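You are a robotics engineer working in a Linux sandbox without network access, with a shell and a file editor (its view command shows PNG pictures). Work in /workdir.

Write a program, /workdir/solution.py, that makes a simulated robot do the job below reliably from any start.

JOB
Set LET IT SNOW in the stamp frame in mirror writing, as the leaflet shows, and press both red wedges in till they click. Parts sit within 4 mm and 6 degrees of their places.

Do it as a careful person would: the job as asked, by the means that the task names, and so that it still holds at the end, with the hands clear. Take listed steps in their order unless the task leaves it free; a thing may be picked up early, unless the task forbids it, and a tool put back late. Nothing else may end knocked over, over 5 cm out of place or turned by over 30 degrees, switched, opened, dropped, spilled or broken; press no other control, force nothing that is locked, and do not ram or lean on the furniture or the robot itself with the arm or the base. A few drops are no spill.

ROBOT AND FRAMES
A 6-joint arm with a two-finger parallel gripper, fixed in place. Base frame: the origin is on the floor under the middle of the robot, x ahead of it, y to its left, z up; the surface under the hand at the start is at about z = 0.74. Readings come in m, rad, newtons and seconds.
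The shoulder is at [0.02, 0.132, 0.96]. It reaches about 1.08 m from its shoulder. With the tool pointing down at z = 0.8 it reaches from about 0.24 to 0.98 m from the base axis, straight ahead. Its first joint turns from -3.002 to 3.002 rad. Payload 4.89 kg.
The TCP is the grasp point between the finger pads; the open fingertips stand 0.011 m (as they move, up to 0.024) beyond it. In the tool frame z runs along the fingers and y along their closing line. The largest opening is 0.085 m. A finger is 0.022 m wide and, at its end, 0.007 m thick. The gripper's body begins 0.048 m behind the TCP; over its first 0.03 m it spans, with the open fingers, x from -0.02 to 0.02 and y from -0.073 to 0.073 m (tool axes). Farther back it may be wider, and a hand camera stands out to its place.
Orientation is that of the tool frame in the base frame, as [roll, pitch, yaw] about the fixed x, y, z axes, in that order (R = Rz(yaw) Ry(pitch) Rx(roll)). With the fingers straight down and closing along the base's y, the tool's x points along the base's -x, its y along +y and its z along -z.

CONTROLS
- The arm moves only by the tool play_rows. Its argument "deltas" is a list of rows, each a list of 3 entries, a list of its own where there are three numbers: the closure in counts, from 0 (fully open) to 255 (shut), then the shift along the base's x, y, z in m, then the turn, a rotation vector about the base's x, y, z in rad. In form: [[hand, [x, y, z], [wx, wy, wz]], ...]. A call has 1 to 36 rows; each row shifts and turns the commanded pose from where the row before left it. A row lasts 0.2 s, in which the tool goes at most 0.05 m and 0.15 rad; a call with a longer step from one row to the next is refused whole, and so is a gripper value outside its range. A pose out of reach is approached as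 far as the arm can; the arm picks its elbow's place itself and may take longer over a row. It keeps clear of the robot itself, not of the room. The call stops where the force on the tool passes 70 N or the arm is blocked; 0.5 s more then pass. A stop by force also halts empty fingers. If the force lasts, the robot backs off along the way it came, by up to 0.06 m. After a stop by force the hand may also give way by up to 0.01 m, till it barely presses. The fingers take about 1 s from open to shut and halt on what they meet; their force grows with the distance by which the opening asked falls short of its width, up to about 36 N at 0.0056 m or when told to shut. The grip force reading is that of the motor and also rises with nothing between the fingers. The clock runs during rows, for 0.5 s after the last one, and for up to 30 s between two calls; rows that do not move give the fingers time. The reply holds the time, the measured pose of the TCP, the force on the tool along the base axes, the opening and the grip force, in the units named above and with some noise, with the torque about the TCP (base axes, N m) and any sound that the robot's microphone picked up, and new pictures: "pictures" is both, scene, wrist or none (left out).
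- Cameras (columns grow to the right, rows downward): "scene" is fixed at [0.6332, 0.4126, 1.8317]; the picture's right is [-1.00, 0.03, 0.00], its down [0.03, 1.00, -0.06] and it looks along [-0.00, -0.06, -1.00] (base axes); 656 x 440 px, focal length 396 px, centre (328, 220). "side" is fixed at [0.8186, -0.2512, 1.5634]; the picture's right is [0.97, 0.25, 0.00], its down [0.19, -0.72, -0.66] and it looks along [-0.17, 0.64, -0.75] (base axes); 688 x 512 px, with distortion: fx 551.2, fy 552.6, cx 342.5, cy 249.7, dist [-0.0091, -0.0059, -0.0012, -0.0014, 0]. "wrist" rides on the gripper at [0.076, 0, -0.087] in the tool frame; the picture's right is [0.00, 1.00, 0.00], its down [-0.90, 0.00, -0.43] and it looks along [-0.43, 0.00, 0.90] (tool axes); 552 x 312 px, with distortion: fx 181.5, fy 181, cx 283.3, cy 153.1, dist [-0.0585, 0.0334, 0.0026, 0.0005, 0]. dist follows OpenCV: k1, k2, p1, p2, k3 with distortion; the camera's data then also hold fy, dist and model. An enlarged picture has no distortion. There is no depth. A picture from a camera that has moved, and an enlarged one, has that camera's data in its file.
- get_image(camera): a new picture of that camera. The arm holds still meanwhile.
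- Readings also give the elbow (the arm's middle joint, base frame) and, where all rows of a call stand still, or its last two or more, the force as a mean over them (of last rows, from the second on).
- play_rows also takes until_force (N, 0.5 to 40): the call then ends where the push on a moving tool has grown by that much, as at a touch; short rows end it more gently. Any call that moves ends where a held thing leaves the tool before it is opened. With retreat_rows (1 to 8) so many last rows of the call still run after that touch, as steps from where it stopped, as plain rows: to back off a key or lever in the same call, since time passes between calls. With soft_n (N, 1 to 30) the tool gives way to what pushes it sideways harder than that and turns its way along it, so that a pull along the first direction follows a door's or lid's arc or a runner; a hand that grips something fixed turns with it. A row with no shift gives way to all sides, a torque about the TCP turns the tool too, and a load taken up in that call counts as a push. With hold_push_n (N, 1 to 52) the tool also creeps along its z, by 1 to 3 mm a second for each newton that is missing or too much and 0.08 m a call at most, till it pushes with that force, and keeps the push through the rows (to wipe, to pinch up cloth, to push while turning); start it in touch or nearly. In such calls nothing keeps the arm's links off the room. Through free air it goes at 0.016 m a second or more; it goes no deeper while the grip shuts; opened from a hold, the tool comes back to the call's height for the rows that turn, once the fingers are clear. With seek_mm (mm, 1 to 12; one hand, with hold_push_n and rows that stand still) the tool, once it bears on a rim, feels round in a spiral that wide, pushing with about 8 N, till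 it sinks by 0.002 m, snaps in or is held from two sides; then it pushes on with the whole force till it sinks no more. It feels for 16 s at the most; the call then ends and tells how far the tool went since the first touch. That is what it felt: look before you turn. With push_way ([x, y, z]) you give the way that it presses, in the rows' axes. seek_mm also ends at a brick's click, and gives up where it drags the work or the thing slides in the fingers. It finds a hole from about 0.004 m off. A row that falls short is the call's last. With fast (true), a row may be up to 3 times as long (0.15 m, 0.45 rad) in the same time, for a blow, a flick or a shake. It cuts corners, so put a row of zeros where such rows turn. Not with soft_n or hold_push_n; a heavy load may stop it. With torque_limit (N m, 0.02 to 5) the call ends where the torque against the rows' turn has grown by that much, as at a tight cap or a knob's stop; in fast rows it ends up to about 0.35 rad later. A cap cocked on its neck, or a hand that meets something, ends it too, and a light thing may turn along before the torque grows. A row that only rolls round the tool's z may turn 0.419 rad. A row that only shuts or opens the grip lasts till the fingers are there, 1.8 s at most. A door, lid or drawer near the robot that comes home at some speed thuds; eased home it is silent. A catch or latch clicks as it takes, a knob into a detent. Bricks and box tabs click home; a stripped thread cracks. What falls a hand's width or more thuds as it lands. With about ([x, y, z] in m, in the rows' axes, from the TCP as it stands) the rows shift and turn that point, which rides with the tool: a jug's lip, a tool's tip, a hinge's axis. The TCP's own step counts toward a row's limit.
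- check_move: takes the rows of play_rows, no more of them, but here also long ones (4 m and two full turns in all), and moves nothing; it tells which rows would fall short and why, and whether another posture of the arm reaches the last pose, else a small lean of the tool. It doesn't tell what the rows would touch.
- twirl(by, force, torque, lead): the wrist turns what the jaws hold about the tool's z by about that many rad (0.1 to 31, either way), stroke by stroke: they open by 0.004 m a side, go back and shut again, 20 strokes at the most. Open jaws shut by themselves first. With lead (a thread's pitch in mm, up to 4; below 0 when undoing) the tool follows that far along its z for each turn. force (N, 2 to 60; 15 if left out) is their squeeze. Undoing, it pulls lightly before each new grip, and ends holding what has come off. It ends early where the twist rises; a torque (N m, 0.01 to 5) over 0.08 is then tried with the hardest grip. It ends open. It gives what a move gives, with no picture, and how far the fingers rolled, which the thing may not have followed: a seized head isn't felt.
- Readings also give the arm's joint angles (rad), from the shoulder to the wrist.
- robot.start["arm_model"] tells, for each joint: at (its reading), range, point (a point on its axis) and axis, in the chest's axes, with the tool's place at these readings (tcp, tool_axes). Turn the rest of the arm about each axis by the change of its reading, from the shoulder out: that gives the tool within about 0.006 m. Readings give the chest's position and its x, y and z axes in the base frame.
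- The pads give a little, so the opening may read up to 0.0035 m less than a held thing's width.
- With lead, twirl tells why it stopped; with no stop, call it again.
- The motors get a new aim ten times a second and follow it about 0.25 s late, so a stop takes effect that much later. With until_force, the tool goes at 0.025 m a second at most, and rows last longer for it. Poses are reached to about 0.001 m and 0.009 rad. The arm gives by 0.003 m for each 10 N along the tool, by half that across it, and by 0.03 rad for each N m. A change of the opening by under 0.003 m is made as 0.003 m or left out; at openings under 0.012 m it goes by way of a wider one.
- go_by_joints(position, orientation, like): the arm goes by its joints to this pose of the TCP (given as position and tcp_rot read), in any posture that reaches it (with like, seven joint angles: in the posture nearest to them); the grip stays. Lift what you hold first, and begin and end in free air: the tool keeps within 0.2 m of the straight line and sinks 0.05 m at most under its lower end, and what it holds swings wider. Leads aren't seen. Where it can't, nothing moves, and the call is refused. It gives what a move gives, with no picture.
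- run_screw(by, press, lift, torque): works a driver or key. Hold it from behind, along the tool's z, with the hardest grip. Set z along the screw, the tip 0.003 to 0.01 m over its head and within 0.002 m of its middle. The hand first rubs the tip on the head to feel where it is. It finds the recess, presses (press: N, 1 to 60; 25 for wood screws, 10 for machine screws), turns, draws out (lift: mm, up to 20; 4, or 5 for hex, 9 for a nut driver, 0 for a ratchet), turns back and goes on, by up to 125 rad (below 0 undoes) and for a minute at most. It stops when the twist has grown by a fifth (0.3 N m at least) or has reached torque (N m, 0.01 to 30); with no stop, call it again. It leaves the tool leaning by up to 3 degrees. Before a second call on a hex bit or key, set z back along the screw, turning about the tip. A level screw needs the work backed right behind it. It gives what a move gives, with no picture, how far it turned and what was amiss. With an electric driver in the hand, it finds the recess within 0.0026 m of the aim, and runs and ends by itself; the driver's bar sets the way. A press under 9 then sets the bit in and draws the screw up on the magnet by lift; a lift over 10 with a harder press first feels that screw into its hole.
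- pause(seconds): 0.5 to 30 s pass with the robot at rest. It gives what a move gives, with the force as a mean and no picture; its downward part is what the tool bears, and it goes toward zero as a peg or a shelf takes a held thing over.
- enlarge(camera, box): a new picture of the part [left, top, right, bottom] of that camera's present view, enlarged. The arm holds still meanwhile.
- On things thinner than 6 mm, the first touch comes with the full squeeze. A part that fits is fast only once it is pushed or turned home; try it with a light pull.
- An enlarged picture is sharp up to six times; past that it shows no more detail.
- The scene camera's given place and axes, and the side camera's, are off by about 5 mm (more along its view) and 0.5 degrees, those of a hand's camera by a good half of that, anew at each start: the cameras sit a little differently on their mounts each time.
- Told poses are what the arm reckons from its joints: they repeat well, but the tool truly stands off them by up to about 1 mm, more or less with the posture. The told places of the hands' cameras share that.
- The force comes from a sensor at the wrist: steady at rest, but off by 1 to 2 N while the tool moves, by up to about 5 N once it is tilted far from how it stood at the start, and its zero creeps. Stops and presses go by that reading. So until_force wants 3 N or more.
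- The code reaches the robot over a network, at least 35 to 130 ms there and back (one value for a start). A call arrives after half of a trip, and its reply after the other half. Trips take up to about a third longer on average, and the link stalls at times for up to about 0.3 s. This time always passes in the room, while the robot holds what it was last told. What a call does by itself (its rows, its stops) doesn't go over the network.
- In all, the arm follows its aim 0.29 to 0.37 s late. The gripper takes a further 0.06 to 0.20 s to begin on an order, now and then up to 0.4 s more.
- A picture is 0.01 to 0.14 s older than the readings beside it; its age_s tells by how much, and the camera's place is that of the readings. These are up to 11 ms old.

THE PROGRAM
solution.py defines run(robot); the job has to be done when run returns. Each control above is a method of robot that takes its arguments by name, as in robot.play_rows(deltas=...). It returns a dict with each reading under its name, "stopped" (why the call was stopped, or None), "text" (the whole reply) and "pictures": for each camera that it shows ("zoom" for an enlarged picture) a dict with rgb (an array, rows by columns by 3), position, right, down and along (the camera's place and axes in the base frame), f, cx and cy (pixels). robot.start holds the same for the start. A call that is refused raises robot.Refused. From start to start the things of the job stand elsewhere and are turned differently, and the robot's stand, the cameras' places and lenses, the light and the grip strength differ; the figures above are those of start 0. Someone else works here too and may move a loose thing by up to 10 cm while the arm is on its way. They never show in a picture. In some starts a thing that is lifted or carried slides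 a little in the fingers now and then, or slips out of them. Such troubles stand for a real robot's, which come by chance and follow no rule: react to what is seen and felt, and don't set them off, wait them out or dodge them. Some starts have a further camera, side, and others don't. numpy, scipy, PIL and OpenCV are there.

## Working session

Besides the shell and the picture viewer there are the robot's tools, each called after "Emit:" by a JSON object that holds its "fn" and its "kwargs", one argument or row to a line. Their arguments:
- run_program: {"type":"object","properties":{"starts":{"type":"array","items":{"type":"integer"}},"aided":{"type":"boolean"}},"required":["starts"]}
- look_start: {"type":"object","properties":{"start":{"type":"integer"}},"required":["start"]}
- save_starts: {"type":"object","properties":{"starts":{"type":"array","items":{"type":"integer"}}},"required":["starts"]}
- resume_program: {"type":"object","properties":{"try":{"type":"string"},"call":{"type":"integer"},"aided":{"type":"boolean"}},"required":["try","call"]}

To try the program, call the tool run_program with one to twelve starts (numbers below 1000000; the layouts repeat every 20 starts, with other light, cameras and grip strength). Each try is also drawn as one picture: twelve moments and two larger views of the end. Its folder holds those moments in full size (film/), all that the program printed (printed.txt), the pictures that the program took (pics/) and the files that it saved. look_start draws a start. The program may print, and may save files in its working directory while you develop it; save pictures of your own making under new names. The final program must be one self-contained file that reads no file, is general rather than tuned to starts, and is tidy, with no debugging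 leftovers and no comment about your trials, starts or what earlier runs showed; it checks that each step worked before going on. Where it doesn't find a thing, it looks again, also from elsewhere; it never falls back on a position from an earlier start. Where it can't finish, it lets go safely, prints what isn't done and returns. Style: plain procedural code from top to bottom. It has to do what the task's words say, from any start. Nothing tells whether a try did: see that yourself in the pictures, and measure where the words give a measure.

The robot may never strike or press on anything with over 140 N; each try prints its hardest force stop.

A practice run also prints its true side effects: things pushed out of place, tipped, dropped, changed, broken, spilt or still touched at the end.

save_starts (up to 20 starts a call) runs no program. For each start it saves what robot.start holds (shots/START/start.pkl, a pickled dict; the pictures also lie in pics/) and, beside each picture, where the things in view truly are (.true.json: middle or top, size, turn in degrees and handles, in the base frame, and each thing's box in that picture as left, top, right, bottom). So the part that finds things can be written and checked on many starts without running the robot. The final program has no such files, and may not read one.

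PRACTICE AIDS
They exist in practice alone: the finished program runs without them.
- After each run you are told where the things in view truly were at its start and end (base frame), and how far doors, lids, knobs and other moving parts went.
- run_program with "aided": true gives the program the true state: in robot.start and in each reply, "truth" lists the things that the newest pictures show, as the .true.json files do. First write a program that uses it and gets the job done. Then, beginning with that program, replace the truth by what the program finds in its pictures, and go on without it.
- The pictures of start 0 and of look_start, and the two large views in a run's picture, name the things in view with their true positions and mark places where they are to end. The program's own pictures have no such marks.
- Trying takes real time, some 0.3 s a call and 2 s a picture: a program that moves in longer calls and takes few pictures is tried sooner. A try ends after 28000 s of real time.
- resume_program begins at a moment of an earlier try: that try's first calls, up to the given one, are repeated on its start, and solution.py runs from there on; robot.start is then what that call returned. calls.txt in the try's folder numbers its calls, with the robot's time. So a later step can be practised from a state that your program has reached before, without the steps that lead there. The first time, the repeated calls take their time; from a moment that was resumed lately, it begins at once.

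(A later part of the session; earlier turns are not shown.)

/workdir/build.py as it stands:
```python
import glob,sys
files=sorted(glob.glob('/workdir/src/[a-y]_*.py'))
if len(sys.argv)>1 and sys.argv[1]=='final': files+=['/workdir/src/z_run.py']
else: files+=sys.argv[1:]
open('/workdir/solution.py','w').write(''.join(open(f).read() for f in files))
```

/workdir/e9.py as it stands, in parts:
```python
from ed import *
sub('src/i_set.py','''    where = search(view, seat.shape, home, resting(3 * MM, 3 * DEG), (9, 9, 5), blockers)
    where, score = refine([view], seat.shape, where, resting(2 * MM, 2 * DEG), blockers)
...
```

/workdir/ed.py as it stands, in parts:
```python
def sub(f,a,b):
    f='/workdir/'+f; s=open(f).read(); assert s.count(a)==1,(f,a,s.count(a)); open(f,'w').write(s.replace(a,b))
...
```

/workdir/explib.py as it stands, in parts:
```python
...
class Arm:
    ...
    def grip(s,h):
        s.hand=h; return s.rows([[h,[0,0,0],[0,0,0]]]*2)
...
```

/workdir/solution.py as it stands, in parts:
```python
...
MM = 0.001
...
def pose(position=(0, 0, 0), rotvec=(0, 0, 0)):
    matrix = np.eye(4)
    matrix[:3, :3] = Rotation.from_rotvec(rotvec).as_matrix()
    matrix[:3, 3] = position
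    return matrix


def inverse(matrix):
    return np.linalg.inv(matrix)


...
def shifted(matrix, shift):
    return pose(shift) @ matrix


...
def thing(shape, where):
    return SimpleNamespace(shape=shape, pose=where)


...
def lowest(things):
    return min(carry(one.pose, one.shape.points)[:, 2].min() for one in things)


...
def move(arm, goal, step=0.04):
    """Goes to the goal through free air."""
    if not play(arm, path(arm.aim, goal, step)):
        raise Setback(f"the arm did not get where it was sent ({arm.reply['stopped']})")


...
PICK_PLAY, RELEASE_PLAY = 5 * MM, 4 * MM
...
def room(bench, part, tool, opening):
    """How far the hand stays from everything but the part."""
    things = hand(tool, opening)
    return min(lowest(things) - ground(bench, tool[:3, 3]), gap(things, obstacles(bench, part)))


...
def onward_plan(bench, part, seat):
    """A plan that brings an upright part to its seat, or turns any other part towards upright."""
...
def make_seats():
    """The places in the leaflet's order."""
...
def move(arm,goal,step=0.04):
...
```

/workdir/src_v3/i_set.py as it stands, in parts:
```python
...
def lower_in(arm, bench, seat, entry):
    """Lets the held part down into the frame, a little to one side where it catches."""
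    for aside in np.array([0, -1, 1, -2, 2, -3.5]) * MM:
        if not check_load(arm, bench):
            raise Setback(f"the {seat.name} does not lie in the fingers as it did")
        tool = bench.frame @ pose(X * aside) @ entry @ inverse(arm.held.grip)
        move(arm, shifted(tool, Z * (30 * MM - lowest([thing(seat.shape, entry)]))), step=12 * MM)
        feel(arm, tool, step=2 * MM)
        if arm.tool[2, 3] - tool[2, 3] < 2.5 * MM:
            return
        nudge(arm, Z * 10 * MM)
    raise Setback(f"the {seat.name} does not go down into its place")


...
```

```bash
cd /workdir && grep -n -E "TRAY_FLOOR|BAR =|def fingertip" -A1 src_v2/*.py | cut -c1-220 | head -40; for r in 030_start61 030_start63 045_start81 045_start85; do echo $r; grep -E "floor|inspect.* bar| load" runs/$r/trace.txt | cut -c1-170 | head -24; done
```

```text
src_v2/a_models.py:152:TRAY_FLOOR, TRAY_RIM = 4.8 * MM, 12 * MM
src_v2/a_models.py-153-RELIEF = 2.5 * MM
--
src_v2/a_models.py:157:BAR = part_model([(-7.5, 71.2, 7.7), (-6.2, 72.5, 9), (7.5, 72.5, 9)], 6 * MM)
src_v2/a_models.py-158-WEDGE = part_model([(-12, 15.5, 5.4), (-4, 18, 8), (11, 18, 8), (12, 17, 7)], 3 * MM)
--
src_v2/e_arm.py:112:def fingertip(opening):
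src_v2/e_arm.py-113-    """How far the fingertips stand beyond the TCP."""
--
src_v2/g_bench.py:60:    return bench.frame[2, 3] - (0 if in_frame(bench, position) else FLOOR - TRAY_FLOOR * on_tray)
src_v2/g_bench.py-61-
--
src_v2/g_bench.py:232:                found = find_parts(view, middle + Z * TRAY_FLOOR, WORK_RADIUS, family, stances, bench.leaflet, known)
src_v2/g_bench.py-233-                found = [part for part in found if radius_of(part.pose[:3, 3]) > NEAREST_RADIUS]
030_start61
  19.8 floor 745.4429452454448
  72.5  load #43 0.97 d [-0.  -0.3 -0.4] [ 0.  -0.2 -0. ] 
 103.7  load #47 0.96 d [-0.3 -0.2  0. ] [-0.  -0.1  0. ] 
 136.4  load #51 0.96 d [-0.1 -0.3  0.3] [-0.  -0.3 -0. ] 
 165.0  load #55 0.97 d [-0.2 -0.3 -0.1] [ 0.  -0.8 -0. ] 
 193.8  load #59 0.98 d [-0.1 -0.2  0.3] [0.  0.3 0. ] 
 229.8  load #63 0.98 d [-0.1 -0.3 -1.1] [ 0.  -0.1 -0. ] 
 233.7  load #64 0.97 d [-0. -0. -0.] [-0.   0.2  0. ] 
 250.9  inspect #66 bar 0.96 [698.0 124.8 751.7 | 0.0 0.0 88.0] moved [ 0.1 -0.3  0. ] 
 265.6  load #68 0.97 d [ 0.1 -0.3  1. ] [ 0.  -0.1  0. ] 
 301.4  load #72 0.98 d [-0.1 -0.2 -0. ] [-0.  -0.2 -0. ] 
 330.1  load #76 0.97 d [ 0.  -0.2  0.9] [0.  1.6 0. ] 
 362.8  load #80 0.97 d [ 0.2 -0.3 -0.3] [-0.  -0.2 -0. ] 
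 390.2  load #84 0.97 d [-0.1 -0.3  0.5] [-0.   0.5 -0. ] 
 422.3  load #88 0.96 d [-0.1 -0.3 -0.1] [0. 0. 0.] 
 450.2  load #92 0.98 d [-0.1 -0.3  0. ] [-0.  -0.4 -0. ] 
 466.6  inspect #94 bar 0.96 [698.6 -452.4 751.7 | 0.0 0.0 89.8] moved [-0.1 -0.1  0. ] 
 478.6  load #96 0.98 d [-0.2 -0.3  0.4] [-0.   0.2  0. ] 
 522.2  load #99 0.94 d [ 0.  -0.3  0.6] [-0.   0.3  0. ] 
 567.6  load #104 0.98 d [-0.7 -0.3  0.5] [ 0.  -0.2  0. ] 
 593.5  load #107 0.91 d [-0.3 -0.4  0.4] [ 0.   0.2 -0. ] 
 623.3  load #110 0.97 d [-0.1 -0.3  0. ] [ 0.   0.6 -0. ] 
 650.9  load #113 0.95 d [ 0.  -0.2  0.5] [-0.   0.8  0. ] 
030_start63
  22.2 floor 745.8819327795748
  77.0  load #29 0.98 d [0.3 0.2 0. ] [-0.  -0.1  0. ] 
 108.8  load #33 0.98 d [0.3 0.1 0.5] [ 0.  -0.3 -0. ] 
 139.8  load #37 0.98 d [-0.3  0.1  0.1] [-0.  -0.3 -0. ] 
 167.6  load #41 0.93 d [-0.2  0.1  0.2] [-0.  -0.5  0. ] 
 197.8  load #45 0.98 d [-0.4  0.1  0.4] [ 0.  -0.5  0. ] 
 227.2  load #49 0.98 d [0.  0.1 0.3] [-0.  -0.3 -0. ] 
 244.9  inspect #51 bar 0.97 [842.6 233.1 752.2 | 0.0 0.0 142.5] moved [ 0.7 -0.2  0. ] 
 256.5  load #53 0.97 d [-0.   0.   1.7] [-0.  -0.4  0. ] 
 296.1  load #57 0.96 d [ 0.2  0.1 -0. ] [-0.  -0.3 -0. ] 
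 325.1  load #61 0.98 d [-0.3  0.1  0. ] [ 0.  -0.6  0. ] 
 355.5  load #65 0.96 d [-0.2  0.1  0.2] [-0.  -0.3 -0. ] 
 387.7  load #69 0.98 d [-0.   0.1  0. ] [-0.  -0.4 -0. ] 
 418.3  load #73 0.95 d [-0.3  0.1  0.3] [ 0.  -0.4  0. ] 
 445.2  load #77 0.99 d [-0.3  0.1 -0.1] [-0.  -0.3 -0. ] 
 463.9  inspect #79 bar 0.98 [432.2 586.2 752.2 | 0.0 0.0 131.5] moved [ 0.2 -0.8  0. ] 
 479.4  load #81 0.86 d [-0.3  0.2  1.9] [-0.  -0.1 -0. ] 
 526.0  load #84 0.93 d [-0.2  0.1  0.6] [-0.   0.1 -0. ] 
 570.5  load #90 0.94 d [-0.3 -0.   1. ] [0.  0.1 0. ] 
 598.0  load #93 0.88 d [-0.1  0.1  0.6] [-0.   0.4  0. ] 
 624.0  load #96 0.98 d [-0.1  0.2  0.9] [-0.   0.3 -0. ] 
045_start81
  18.5 floor 745.7888821217782
  68.7  load #29 0.98 d [ 0.3 -0.  -0.9] [-0.  -0.2 -0. ] vs letter l stamp d=[-0.1 -0.1 -1.6] yaw -0.6
  98.3  load #33 0.95 d [ 0.4 -0.   0.4] [-0.   1.9 -0. ] vs letter e stamp d=[ 0.3  0.5 -2. ] yaw -0.5
 253.3  load #97 0.88 d [1.  0.1 0.1] [-0.   2.6  0. ] vs letter t stamp d=[-0.4  0.4 -1.8] yaw 0.2
 281.1  load #101 0.98 d [0.1 0.  0.3] [ 0.   2.1 -0. ] vs blank spacer d=[ 0.   0.8 -0.4] yaw 0.1
 309.0  load #105 0.93 d [0.1 0.  0.4] [0.  1.5 0. ] vs letter i stamp d=[-0.1  0.6 -1.5] yaw -0.3
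 360.8  load #111 0.67 d [ 0.6 -0.2 -0. ] [ 0.   0.5 -0. ] vs letter t stamp d=[-1.8  0.7 -0.7] yaw 0.0
 405.9  load #116 0.87 d [ 0.7  0.  -0.4] [-0.  -3.4 -0. ] vs letter t stamp d=[-0.6 -0.8 -1. ] yaw 0.0
 487.7  load #142 0.97 d [-0.1 -0.   0.4] [ 0.  -0.4 -0. ] vs letter t stamp d=[ 0.   0.1 -2.2] yaw -0.2
 530.0  load #160 0.97 d [-0.2  0.   0.3] [ 0.  -0.3 -0. ] vs letter t stamp d=[-0.2  0.3 -1.9] yaw -0.6
 547.0  inspect #162 bar 0.98 [698.1 124.6 752.1 | 0.0 0.0 88.2] moved [-1.3 -1.   0. ] vs spacing bar d=[ 0.1 -0.4  0.1] yaw 0.2
 561.1  load #164 0.84 d [-0.1 -0.  -0.3] [-0.  0. -0.] vs spacing bar d=[ 0.1 -0.  -0.3] yaw 0.3
 595.5  load #168 0.99 d [ 0.2  0.  -0. ] [-0.   0.7  0. ] vs snowflake stamp d=[-0.2 -0.  -1.7] yaw 0.4
 690.1  load #195 0.74 d [ 0.5 -0.  -0.8] [-0.   0.5  0. ] vs letter s stamp d=[ 0.9 -0.2  0.4] yaw -3.6
 862.5  load #260 0.82 d [ 1.1 -0.  -0.8] [ 0.  -0.8  0. ] vs letter s stamp d=[-0.7 -0.8 -1.5] yaw -0.1
 887.7  load #263 0.96 d [0.3 0.  0.1] [ 0.  -0.1 -0. ] vs letter s stamp d=[ 0.6  0.4 -1.2] yaw 0.5
 919.3  load #267 0.97 d [-0.1 -0.   0.1] [0.  0.1 0. ] vs letter n stamp d=[-0.2 -0.3 -1.2] yaw 0.2
 946.7  load #271 0.98 d [0.  0.  0.3] [0.  0.2 0. ] vs letter o stamp d=[-0.2  0.6 -2.1] yaw -0.4
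 978.5  load #275 0.95 d [-0.3 -0.   0.1] [ 0.   0.1 -0. ] vs letter w stamp d=[ 0.4 -0.4 -1.7] yaw -0.6
1006.0  load #279 0.97 d [-0.1  0.  -0. ] [ 0.  -0.5 -0. ] vs snowflake stamp d=[-0.1 -0.1 -1.6] yaw 0.1
1021.0  inspect #281 bar 0.99 [699.3 -452.6 752.1 | 0.0 0.0 90.2] moved [ 0.6 -0.   0. ] vs spacing bar d=[0.3 0.4 0.1] yaw 0.2
1033.0  load #283 0.86 d [ 0.2 -0.1 -0.8] [-0.  1.  0.] vs spacing bar d=[-0.2  0.8  0.7] yaw -0.3
1075.0  load #286 0.94 d [-0.4 -0.   0.5] [ 0.   0.4 -0. ] vs spacing bar d=[-134.2    1.6   40.8] yaw -57.8
1088.0  inspect #287 wedge 0.77 [450.8 -183.2 747.8 | 90.0 0.0 60.2] moved [0.4 0.4 0. ] vs spacing bar d=[-134.2    1.8   -6.2] yaw -57.8
045_start85
  21.9 floor 746.2636478945818
 140.6  load #80 0.97 d [ 0.4 -0.  -0.3] [-0.   0.9  0. ] vs letter l stamp d=[ 0.8  0.  -1.1] yaw 0.0
 168.4  load #83 0.98 d [-0.  -0.   0.4] [ 0.  -0.5  0. ] vs letter l stamp d=[ 0.6  0.3 -0.7] yaw 0.2
 201.7  load #87 0.98 d [-0. -0. -1.] [ 0.  0. -0.] vs letter e stamp d=[ 1.  -0.3 -1.1] yaw 0.1
 300.1  load #128 0.91 d [-0.4 -0.3  1.1] [ 0.   1.3 -0. ] vs letter t stamp d=[ 1.3  1.  -1. ] yaw -69.9
 350.8  load #150 0.99 d [ 0.2  0.  -0.1] [ 0.  -0.8 -0. ] vs letter t stamp d=[ 0.3  0.3 -1.2] yaw 0.3
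 381.1  load #154 0.99 d [ 0.4  0.1 -0. ] [ 0.   0.2 -0. ] vs blank spacer d=[ 0.2 -0.3  0.2] yaw -0.4
 412.4  load #158 0.94 d [ 0.3 -0.  -0.2] [-0.  -0.6 -0. ] vs letter i stamp d=[ 1.1 -0.1 -0.7] yaw -0.3
 461.7  load #164 0.92 d [ 0.9 -0.  -0. ] [-0.   1.6  0. ] vs letter t stamp d=[ 0.6  0.6 -0.5] yaw -0.8
 491.0  load #167 0.98 d [-0.1  0.   0.5] [-0.  -0.1 -0. ] vs letter t stamp d=[ 0.6  0.4 -1.1] yaw 0.4
 505.4  inspect #169 bar 0.99 [524.0 606.9 752.6 | 0.0 0.0 135.1] moved [-0.2  0.6  0. ] vs spacing bar d=[ 1.  -0.1  0.6] yaw 0.1
 517.9  load #171 0.93 d [ 0.2 -0.  -1.1] [ 0.   0.1 -0. ] vs spacing bar d=[0.3 0.3 1.2] yaw 0.3
 555.8  load #175 0.98 d [-0.  -0.   0.2] [-0.  -0.4  0. ] vs snowflake stamp d=[ 0.9  0.3 -1.5] yaw 0.3
 585.8  load #179 0.98 d [-0.   0.   0.1] [-0.  -0.4  0. ] vs letter s stamp d=[ 0.5 -0.5 -0.7] yaw -0.0
 619.5  load #183 0.99 d [-0.5  0.  -0.1] [ 0.  -0.7 -0. ] vs letter n stamp d=[ 1.4  0.  -1.7] yaw 0.2
 650.6  load #187 0.99 d [0.4 0.  0. ] [ 0.  -0.2  0. ] vs letter o stamp d=[ 0.1  0.3 -1.5] yaw 0.3
 682.0  load #191 0.99 d [-0.1 -0.   0.2] [-0.  -0.4 -0. ] vs letter w stamp d=[ 1.1  0.5 -0.8] yaw 0.4
 710.7  load #195 0.98 d [-0.3 -0.  -0.1] [ 0.  -0.8  0. ] vs snowflake stamp d=[ 0.8 -0.4 -1.1] yaw -0.5
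 726.1  inspect #197 bar 0.98 [937.9 202.8 752.6 | 0.0 0.0 136.1] moved [-0.5  0.4  0. ] vs spacing bar d=[ 0.9 -0.2  0.6] yaw 0.1
 738.2  load #199 0.85 d [-0.  -0.1 -1.5] [-0.   0.2 -0. ] vs spacing bar d=[-0.1 -0.3  1.8] yaw 0.1
 778.2  load #202 0.99 d [-0.6  0.   0.4] [-0.  0.  0.] vs spacing bar d=[-125.5 -141.7   46.6] yaw 76.1
 792.8  inspect #203 wedge 0.71 [520.2 213.3 752.3 | 0.0 0.0 30.3] moved [-0.9  0.1  0. ] vs spacing bar d=[-125.8 -140.7   -1.7] yaw 76.3
 844.1  inspect #253 wedge 0.77 [588.6 263.7 752.3 | 0.0 0.0 172.8] moved [ 0.7 -0.3  0. ] vs spacing bar d=[-57.4 -90.3  -1.7] yaw 38.8
 856.8  load #255 0.97 d [-0.2 -0.1  0.6] [ 0.  0. -0.] vs letter s stamp d=[-30.2 -28.7  39.2] yaw 0.5
```

```bash
cd /workdir && cat ed.py dev.py | head -60; python3 build.py final && cat > t19.py <<'E'
exec(open('/workdir/solution.py').read())
seats=make_seats()
bench=SimpleNamespace(frame=pose([0.6,0,0.746],Z*np.pi/2),seats=seats,parts=[],trays=[],leaflet=[],tried=[])
for s in seats:
    part=SimpleNamespace(shape=s.shape,pose=pose([0.5,0.25,0.74+s.shape.half[2]],Z*np.pi/2),name=s.name,family=s.family)
    g=onward_plan(bench,part,s)
    rel=g.target@inverse(g.grip)
    print(s.name,np.round(g.grip[:3,3]/MM,1),[round(room(bench,None,shifted(rel,Z*dz*MM),g.width+RELEASE_PLAY)/MM,1) for dz in (2,1,0,-1,-2,-3,-4,-5,-6)], 'shut',[round(room(bench,None,shifted(rel,Z*dz*MM),g.width)/MM,1) for dz in (0,-2,-4)])
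    s.filled=s.home
E
python3 t19.py
```

```text
def sub(f,a,b):
    f='/workdir/'+f; s=open(f).read(); assert s.count(a)==1,(f,a,s.count(a)); open(f,'w').write(s.replace(a,b))
def put(f,start,end,new):
    f='/workdir/'+f; s=open(f).read(); assert s.count(start)==1,(f,start,s.count(start)); a=s.index(start); b=s.index(end,a+1) if end else len(s)
    open(f,'w').write(s[:a]+new+s[b:])
import pickle,glob,json,time
for f in sorted(glob.glob('/workdir/src/[a-y]_*.py')): exec(compile(open(f).read(),f,'exec'))
def toolT(p): T=pose(p[0]); T[:3,:3]=p[1]; return T
def draw(rgb,view,items,scale=1):
    im=cv2.resize(rgb,None,fx=scale,fy=scale,interpolation=cv2.INTER_CUBIC) if scale!=1 else rgb.copy()
    im=np.ascontiguousarray(im)
    for shape,where,label in items:
        e=edge_profiles(view,shape,where,1*MM,())
        if e is None: continue
        for p in e.pixels: cv2.circle(im,tuple(((p*scale-.5)*16).astype(int)),14,(0,255,255),-1,cv2.LINE_AA,4)
        if label: cv2.putText(im,label,tuple((e.pixels.min(0)*scale).astype(int)),0,0.5,(255,255,0),1,cv2.LINE_AA)
    return im
def save(ims,f='/workdir/pics/a.png',cols=3):
    h=max(i.shape[0] for i in ims);w=max(i.shape[1] for i in ims);rows=-(-len(ims)//cols)
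    W=np.zeros((h*rows,w*cols,3),np.uint8)
    for j,i in enumerate(ims): W[(j//cols)*h:(j//cols)*h+i.shape[0],(j%cols)*w:(j%cols)*w+i.shape[1]]=i
    cv2.imwrite(f,W[...,::-1])
np.set_printoptions(precision=3,suppress=True,linewidth=160)
def survey(s):
    whole,P,truth,tool=pickle.load(open(f'/workdir/data/survey{s}.pkl','rb'))
    T=json.load(open(f'/workdir/shots/{s}/pics/000_scene.true.json'))['things']
    return whole,make_view(whole,P),T
def rundir(r): return glob.glob(f'/workdir/runs/{r}*')[0] if '_' not in r else '/workdir/runs/'+r
def scene(r,n):
    j,P,f,c,F=pickle.load(open(rundir(r)+f'/scene{n}.pkl','rb')); rgb=cv2.imdecode(j,1)[...,::-1].astype(np.float32)/100
    return SimpleNamespace(rgb=np.maximum(rgb,.02),pose=P,f=f,centre=c,size=np.array(rgb.shape[1::-1])),F
def views(r):
    out={}
    for tag,n,pic,P,shape,where,tool,w,col,*more in pickle.load(open(rundir(r)+'/views.pkl','rb')):
        pic=dict(pic,rgb=np.ascontiguousarray(cv2.imdecode(pic['rgb'],1)[...,::-1]))
        out[n]=SimpleNamespace(tag=tag,rgb=pic['rgb'],view=make_view(pic,P,col),shape=globals()[shape],where=where,tool=tool,w=w,more=more); out[n].view.hand=[gripper(tool,w)]
    return out
L [ 0.   0.  25.7] [np.float64(5.2), np.float64(4.2), np.float64(3.2), np.float64(2.2), np.float64(1.2), np.float64(0.2), np.float64(-0.8), np.float64(-1.8), np.float64(-2.8)] shut [np.float64(3.0), np.float64(1.0), np.float64(-1.0)]
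E [ 0.   0.  25.2] [np.float64(2.5), np.float64(2.5), np.float64(2.5), np.float64(2.5), np.float64(1.5), np.float64(0.5), np.float64(-0.5), np.float64(-1.5), np.float64(-2.5)] shut [np.float64(2.5), np.float64(1.0), np.float64(-1.0)]
T [ 0.   0.  25.2] [np.float64(2.5), np.float64(2.5), np.float64(2.5), np.float64(2.5), np.float64(1.5), np.float64(0.5), np.float64(-0.5), np.float64(-1.5), np.float64(-2.5)] shut [np.float64(2.5), np.float64(1.0), np.float64(-1.0)]
blank [ 0.   0.  24.7] [np.float64(2.5), np.float64(2.5), np.float64(2.5), np.float64(1.5), np.float64(0.5), np.float64(-0.5), np.float64(-1.5), np.float64(-2.5), np.float64(-3.5)] shut [np.float64(2.0), np.float64(0.0), np.float64(-2.0)]
I [ 0.   0.  25.2] [np.float64(2.5), np.float64(2.5), np.float64(2.5), np.float64(2.5), np.float64(1.5), np.float64(0.5), np.float64(-0.5), np.float64(-1.5), np.float64(-2.5)] shut [np.float64(2.5), np.float64(1.0), np.float64(-1.0)]
T [ 0.   0.  25.2] [np.float64(2.2), np.float64(2.2), np.float64(2.2), np.float64(2.2), np.float64(1.5), np.float64(0.5), np.float64(-0.5), np.float64(-1.5), np.float64(-2.5)] shut [np.float64(2.2), np.float64(1.0), np.float64(-1.0)]
bar [ 0.   0.  21.1] [np.float64(1.5), np.float64(1.5), np.float64(1.5), np.float64(1.5), np.float64(1.5), np.float64(1.5), np.float64(0.7), np.float64(-0.3), np.float64(-1.3)] shut [np.float64(3.5), np.float64(2.5), np.float64(0.5)]
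snowflake [ 0.   0.  25.7] [np.float64(5.2), np.float64(4.2), np.float64(3.2), np.float64(2.2), np.float64(1.2), np.float64(0.2), np.float64(-0.8), np.float64(-1.8), np.float64(-2.8)] shut [np.float64(3.0), np.float64(1.0), np.float64(-1.0)]
S [ 0.   0.  25.2] [np.float64(2.5), np.float64(1.5), np.float64(0.5), np.float64(-0.5), np.float64(-1.5), np.float64(-2.5), np.float64(-3.5), np.float64(-4.5), np.float64(-5.5)] shut [np.float64(0.0), np.float64(-2.0), np.float64(-4.0)]
N [ 0.   0.  25.2] [np.float64(2.5), np.float64(1.5), np.float64(0.5), np.float64(-0.5), np.float64(-1.5), np.float64(-2.5), np.float64(-3.5), np.float64(-4.5), np.float64(-5.5)] shut [np.float64(0.0), np.float64(-2.0), np.float64(-4.0)]
O [ 0.   0.  25.2] [np.float64(2.5), np.float64(1.5), np.float64(0.5), np.float64(-0.5), np.float64(-1.5), np.float64(-2.5), np.float64(-3.5), np.float64(-4.5), np.float64(-5.5)] shut [np.float64(0.0), np.float64(-2.0), np.float64(-4.0)]
W [ 0.   0.  25.2] [np.float64(2.5), np.float64(1.5), np.float64(0.5), np.float64(-0.5), np.float64(-1.5), np.float64(-2.5), np.float64(-3.5), np.float64(-4.5), np.float64(-5.5)] shut [np.float64(0.0), np.float64(-2.0), np.float64(-4.0)]
snowflake [ 0.   0.  25.2] [np.float64(2.2), np.float64(1.5), np.float64(0.5), np.float64(-0.5), np.float64(-1.5), np.float64(-2.5), np.float64(-3.5), np.float64(-4.5), np.float64(-5.5)] shut [np.float64(0.0), np.float64(-2.0), np.float64(-4.0)]
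bar [ 0.   0.  27.1] [np.float64(1.5), np.float64(1.5), np.float64(0.7), np.float64(-0.3), np.float64(-1.3), np.float64(-2.3), np.float64(-3.3), np.float64(-4.3), np.float64(-5.0)] shut [np.float64(0.5), np.float64(-1.5), np.float64(-3.0)]
wedge [ 0.   0.  27.5] [np.float64(5.5), np.float64(4.5), np.float64(3.5), np.float64(2.5), np.float64(1.5), np.float64(0.5), np.float64(-0.5), np.float64(-1.5), np.float64(-2.0)] shut [np.float64(3.0), np.float64(1.0), np.float64(-1.0)]
wedge [ 0.   0.  27.5] [np.float64(5.5), np.float64(4.5), np.float64(3.5), np.float64(2.5), np.float64(1.5), np.float64(0.5), np.float64(-0.5), np.float64(-1.5), np.float64(-2.0)] shut [np.float64(3.0), np.float64(1.0), np.float64(-1.0)]
```

```bash
cd /workdir && python3 - <<'E'
from ed import *
sub('src/i_set.py','''        tool = bench.frame @ pose(X * aside) @ entry @ inverse(arm.held.grip)
        move(arm, shifted(tool, Z * (30 * MM - lowest([thing(seat.shape, entry)]))), step=12 * MM)
''','''        tool = bench.frame @ pose(X * aside) @ entry @ inverse(arm.held.grip)
        move(arm, shifted(tool, Z * (30 * MM - lowest([thing(seat.shape, entry)]))), step=12 * MM)
        # A part that lies deep in the fingers is let go from higher up, so that they have room to open.
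        tool = shifted(tool, Z * max(-room(bench, None, tool, arm.held.width + RELEASE_PLAY), 0))
''')
E
python3 build.py src/z_run.py dbg.py && python3 -c "import ast;ast.parse(open('solution.py').read())"
```

```text
(no output)
```

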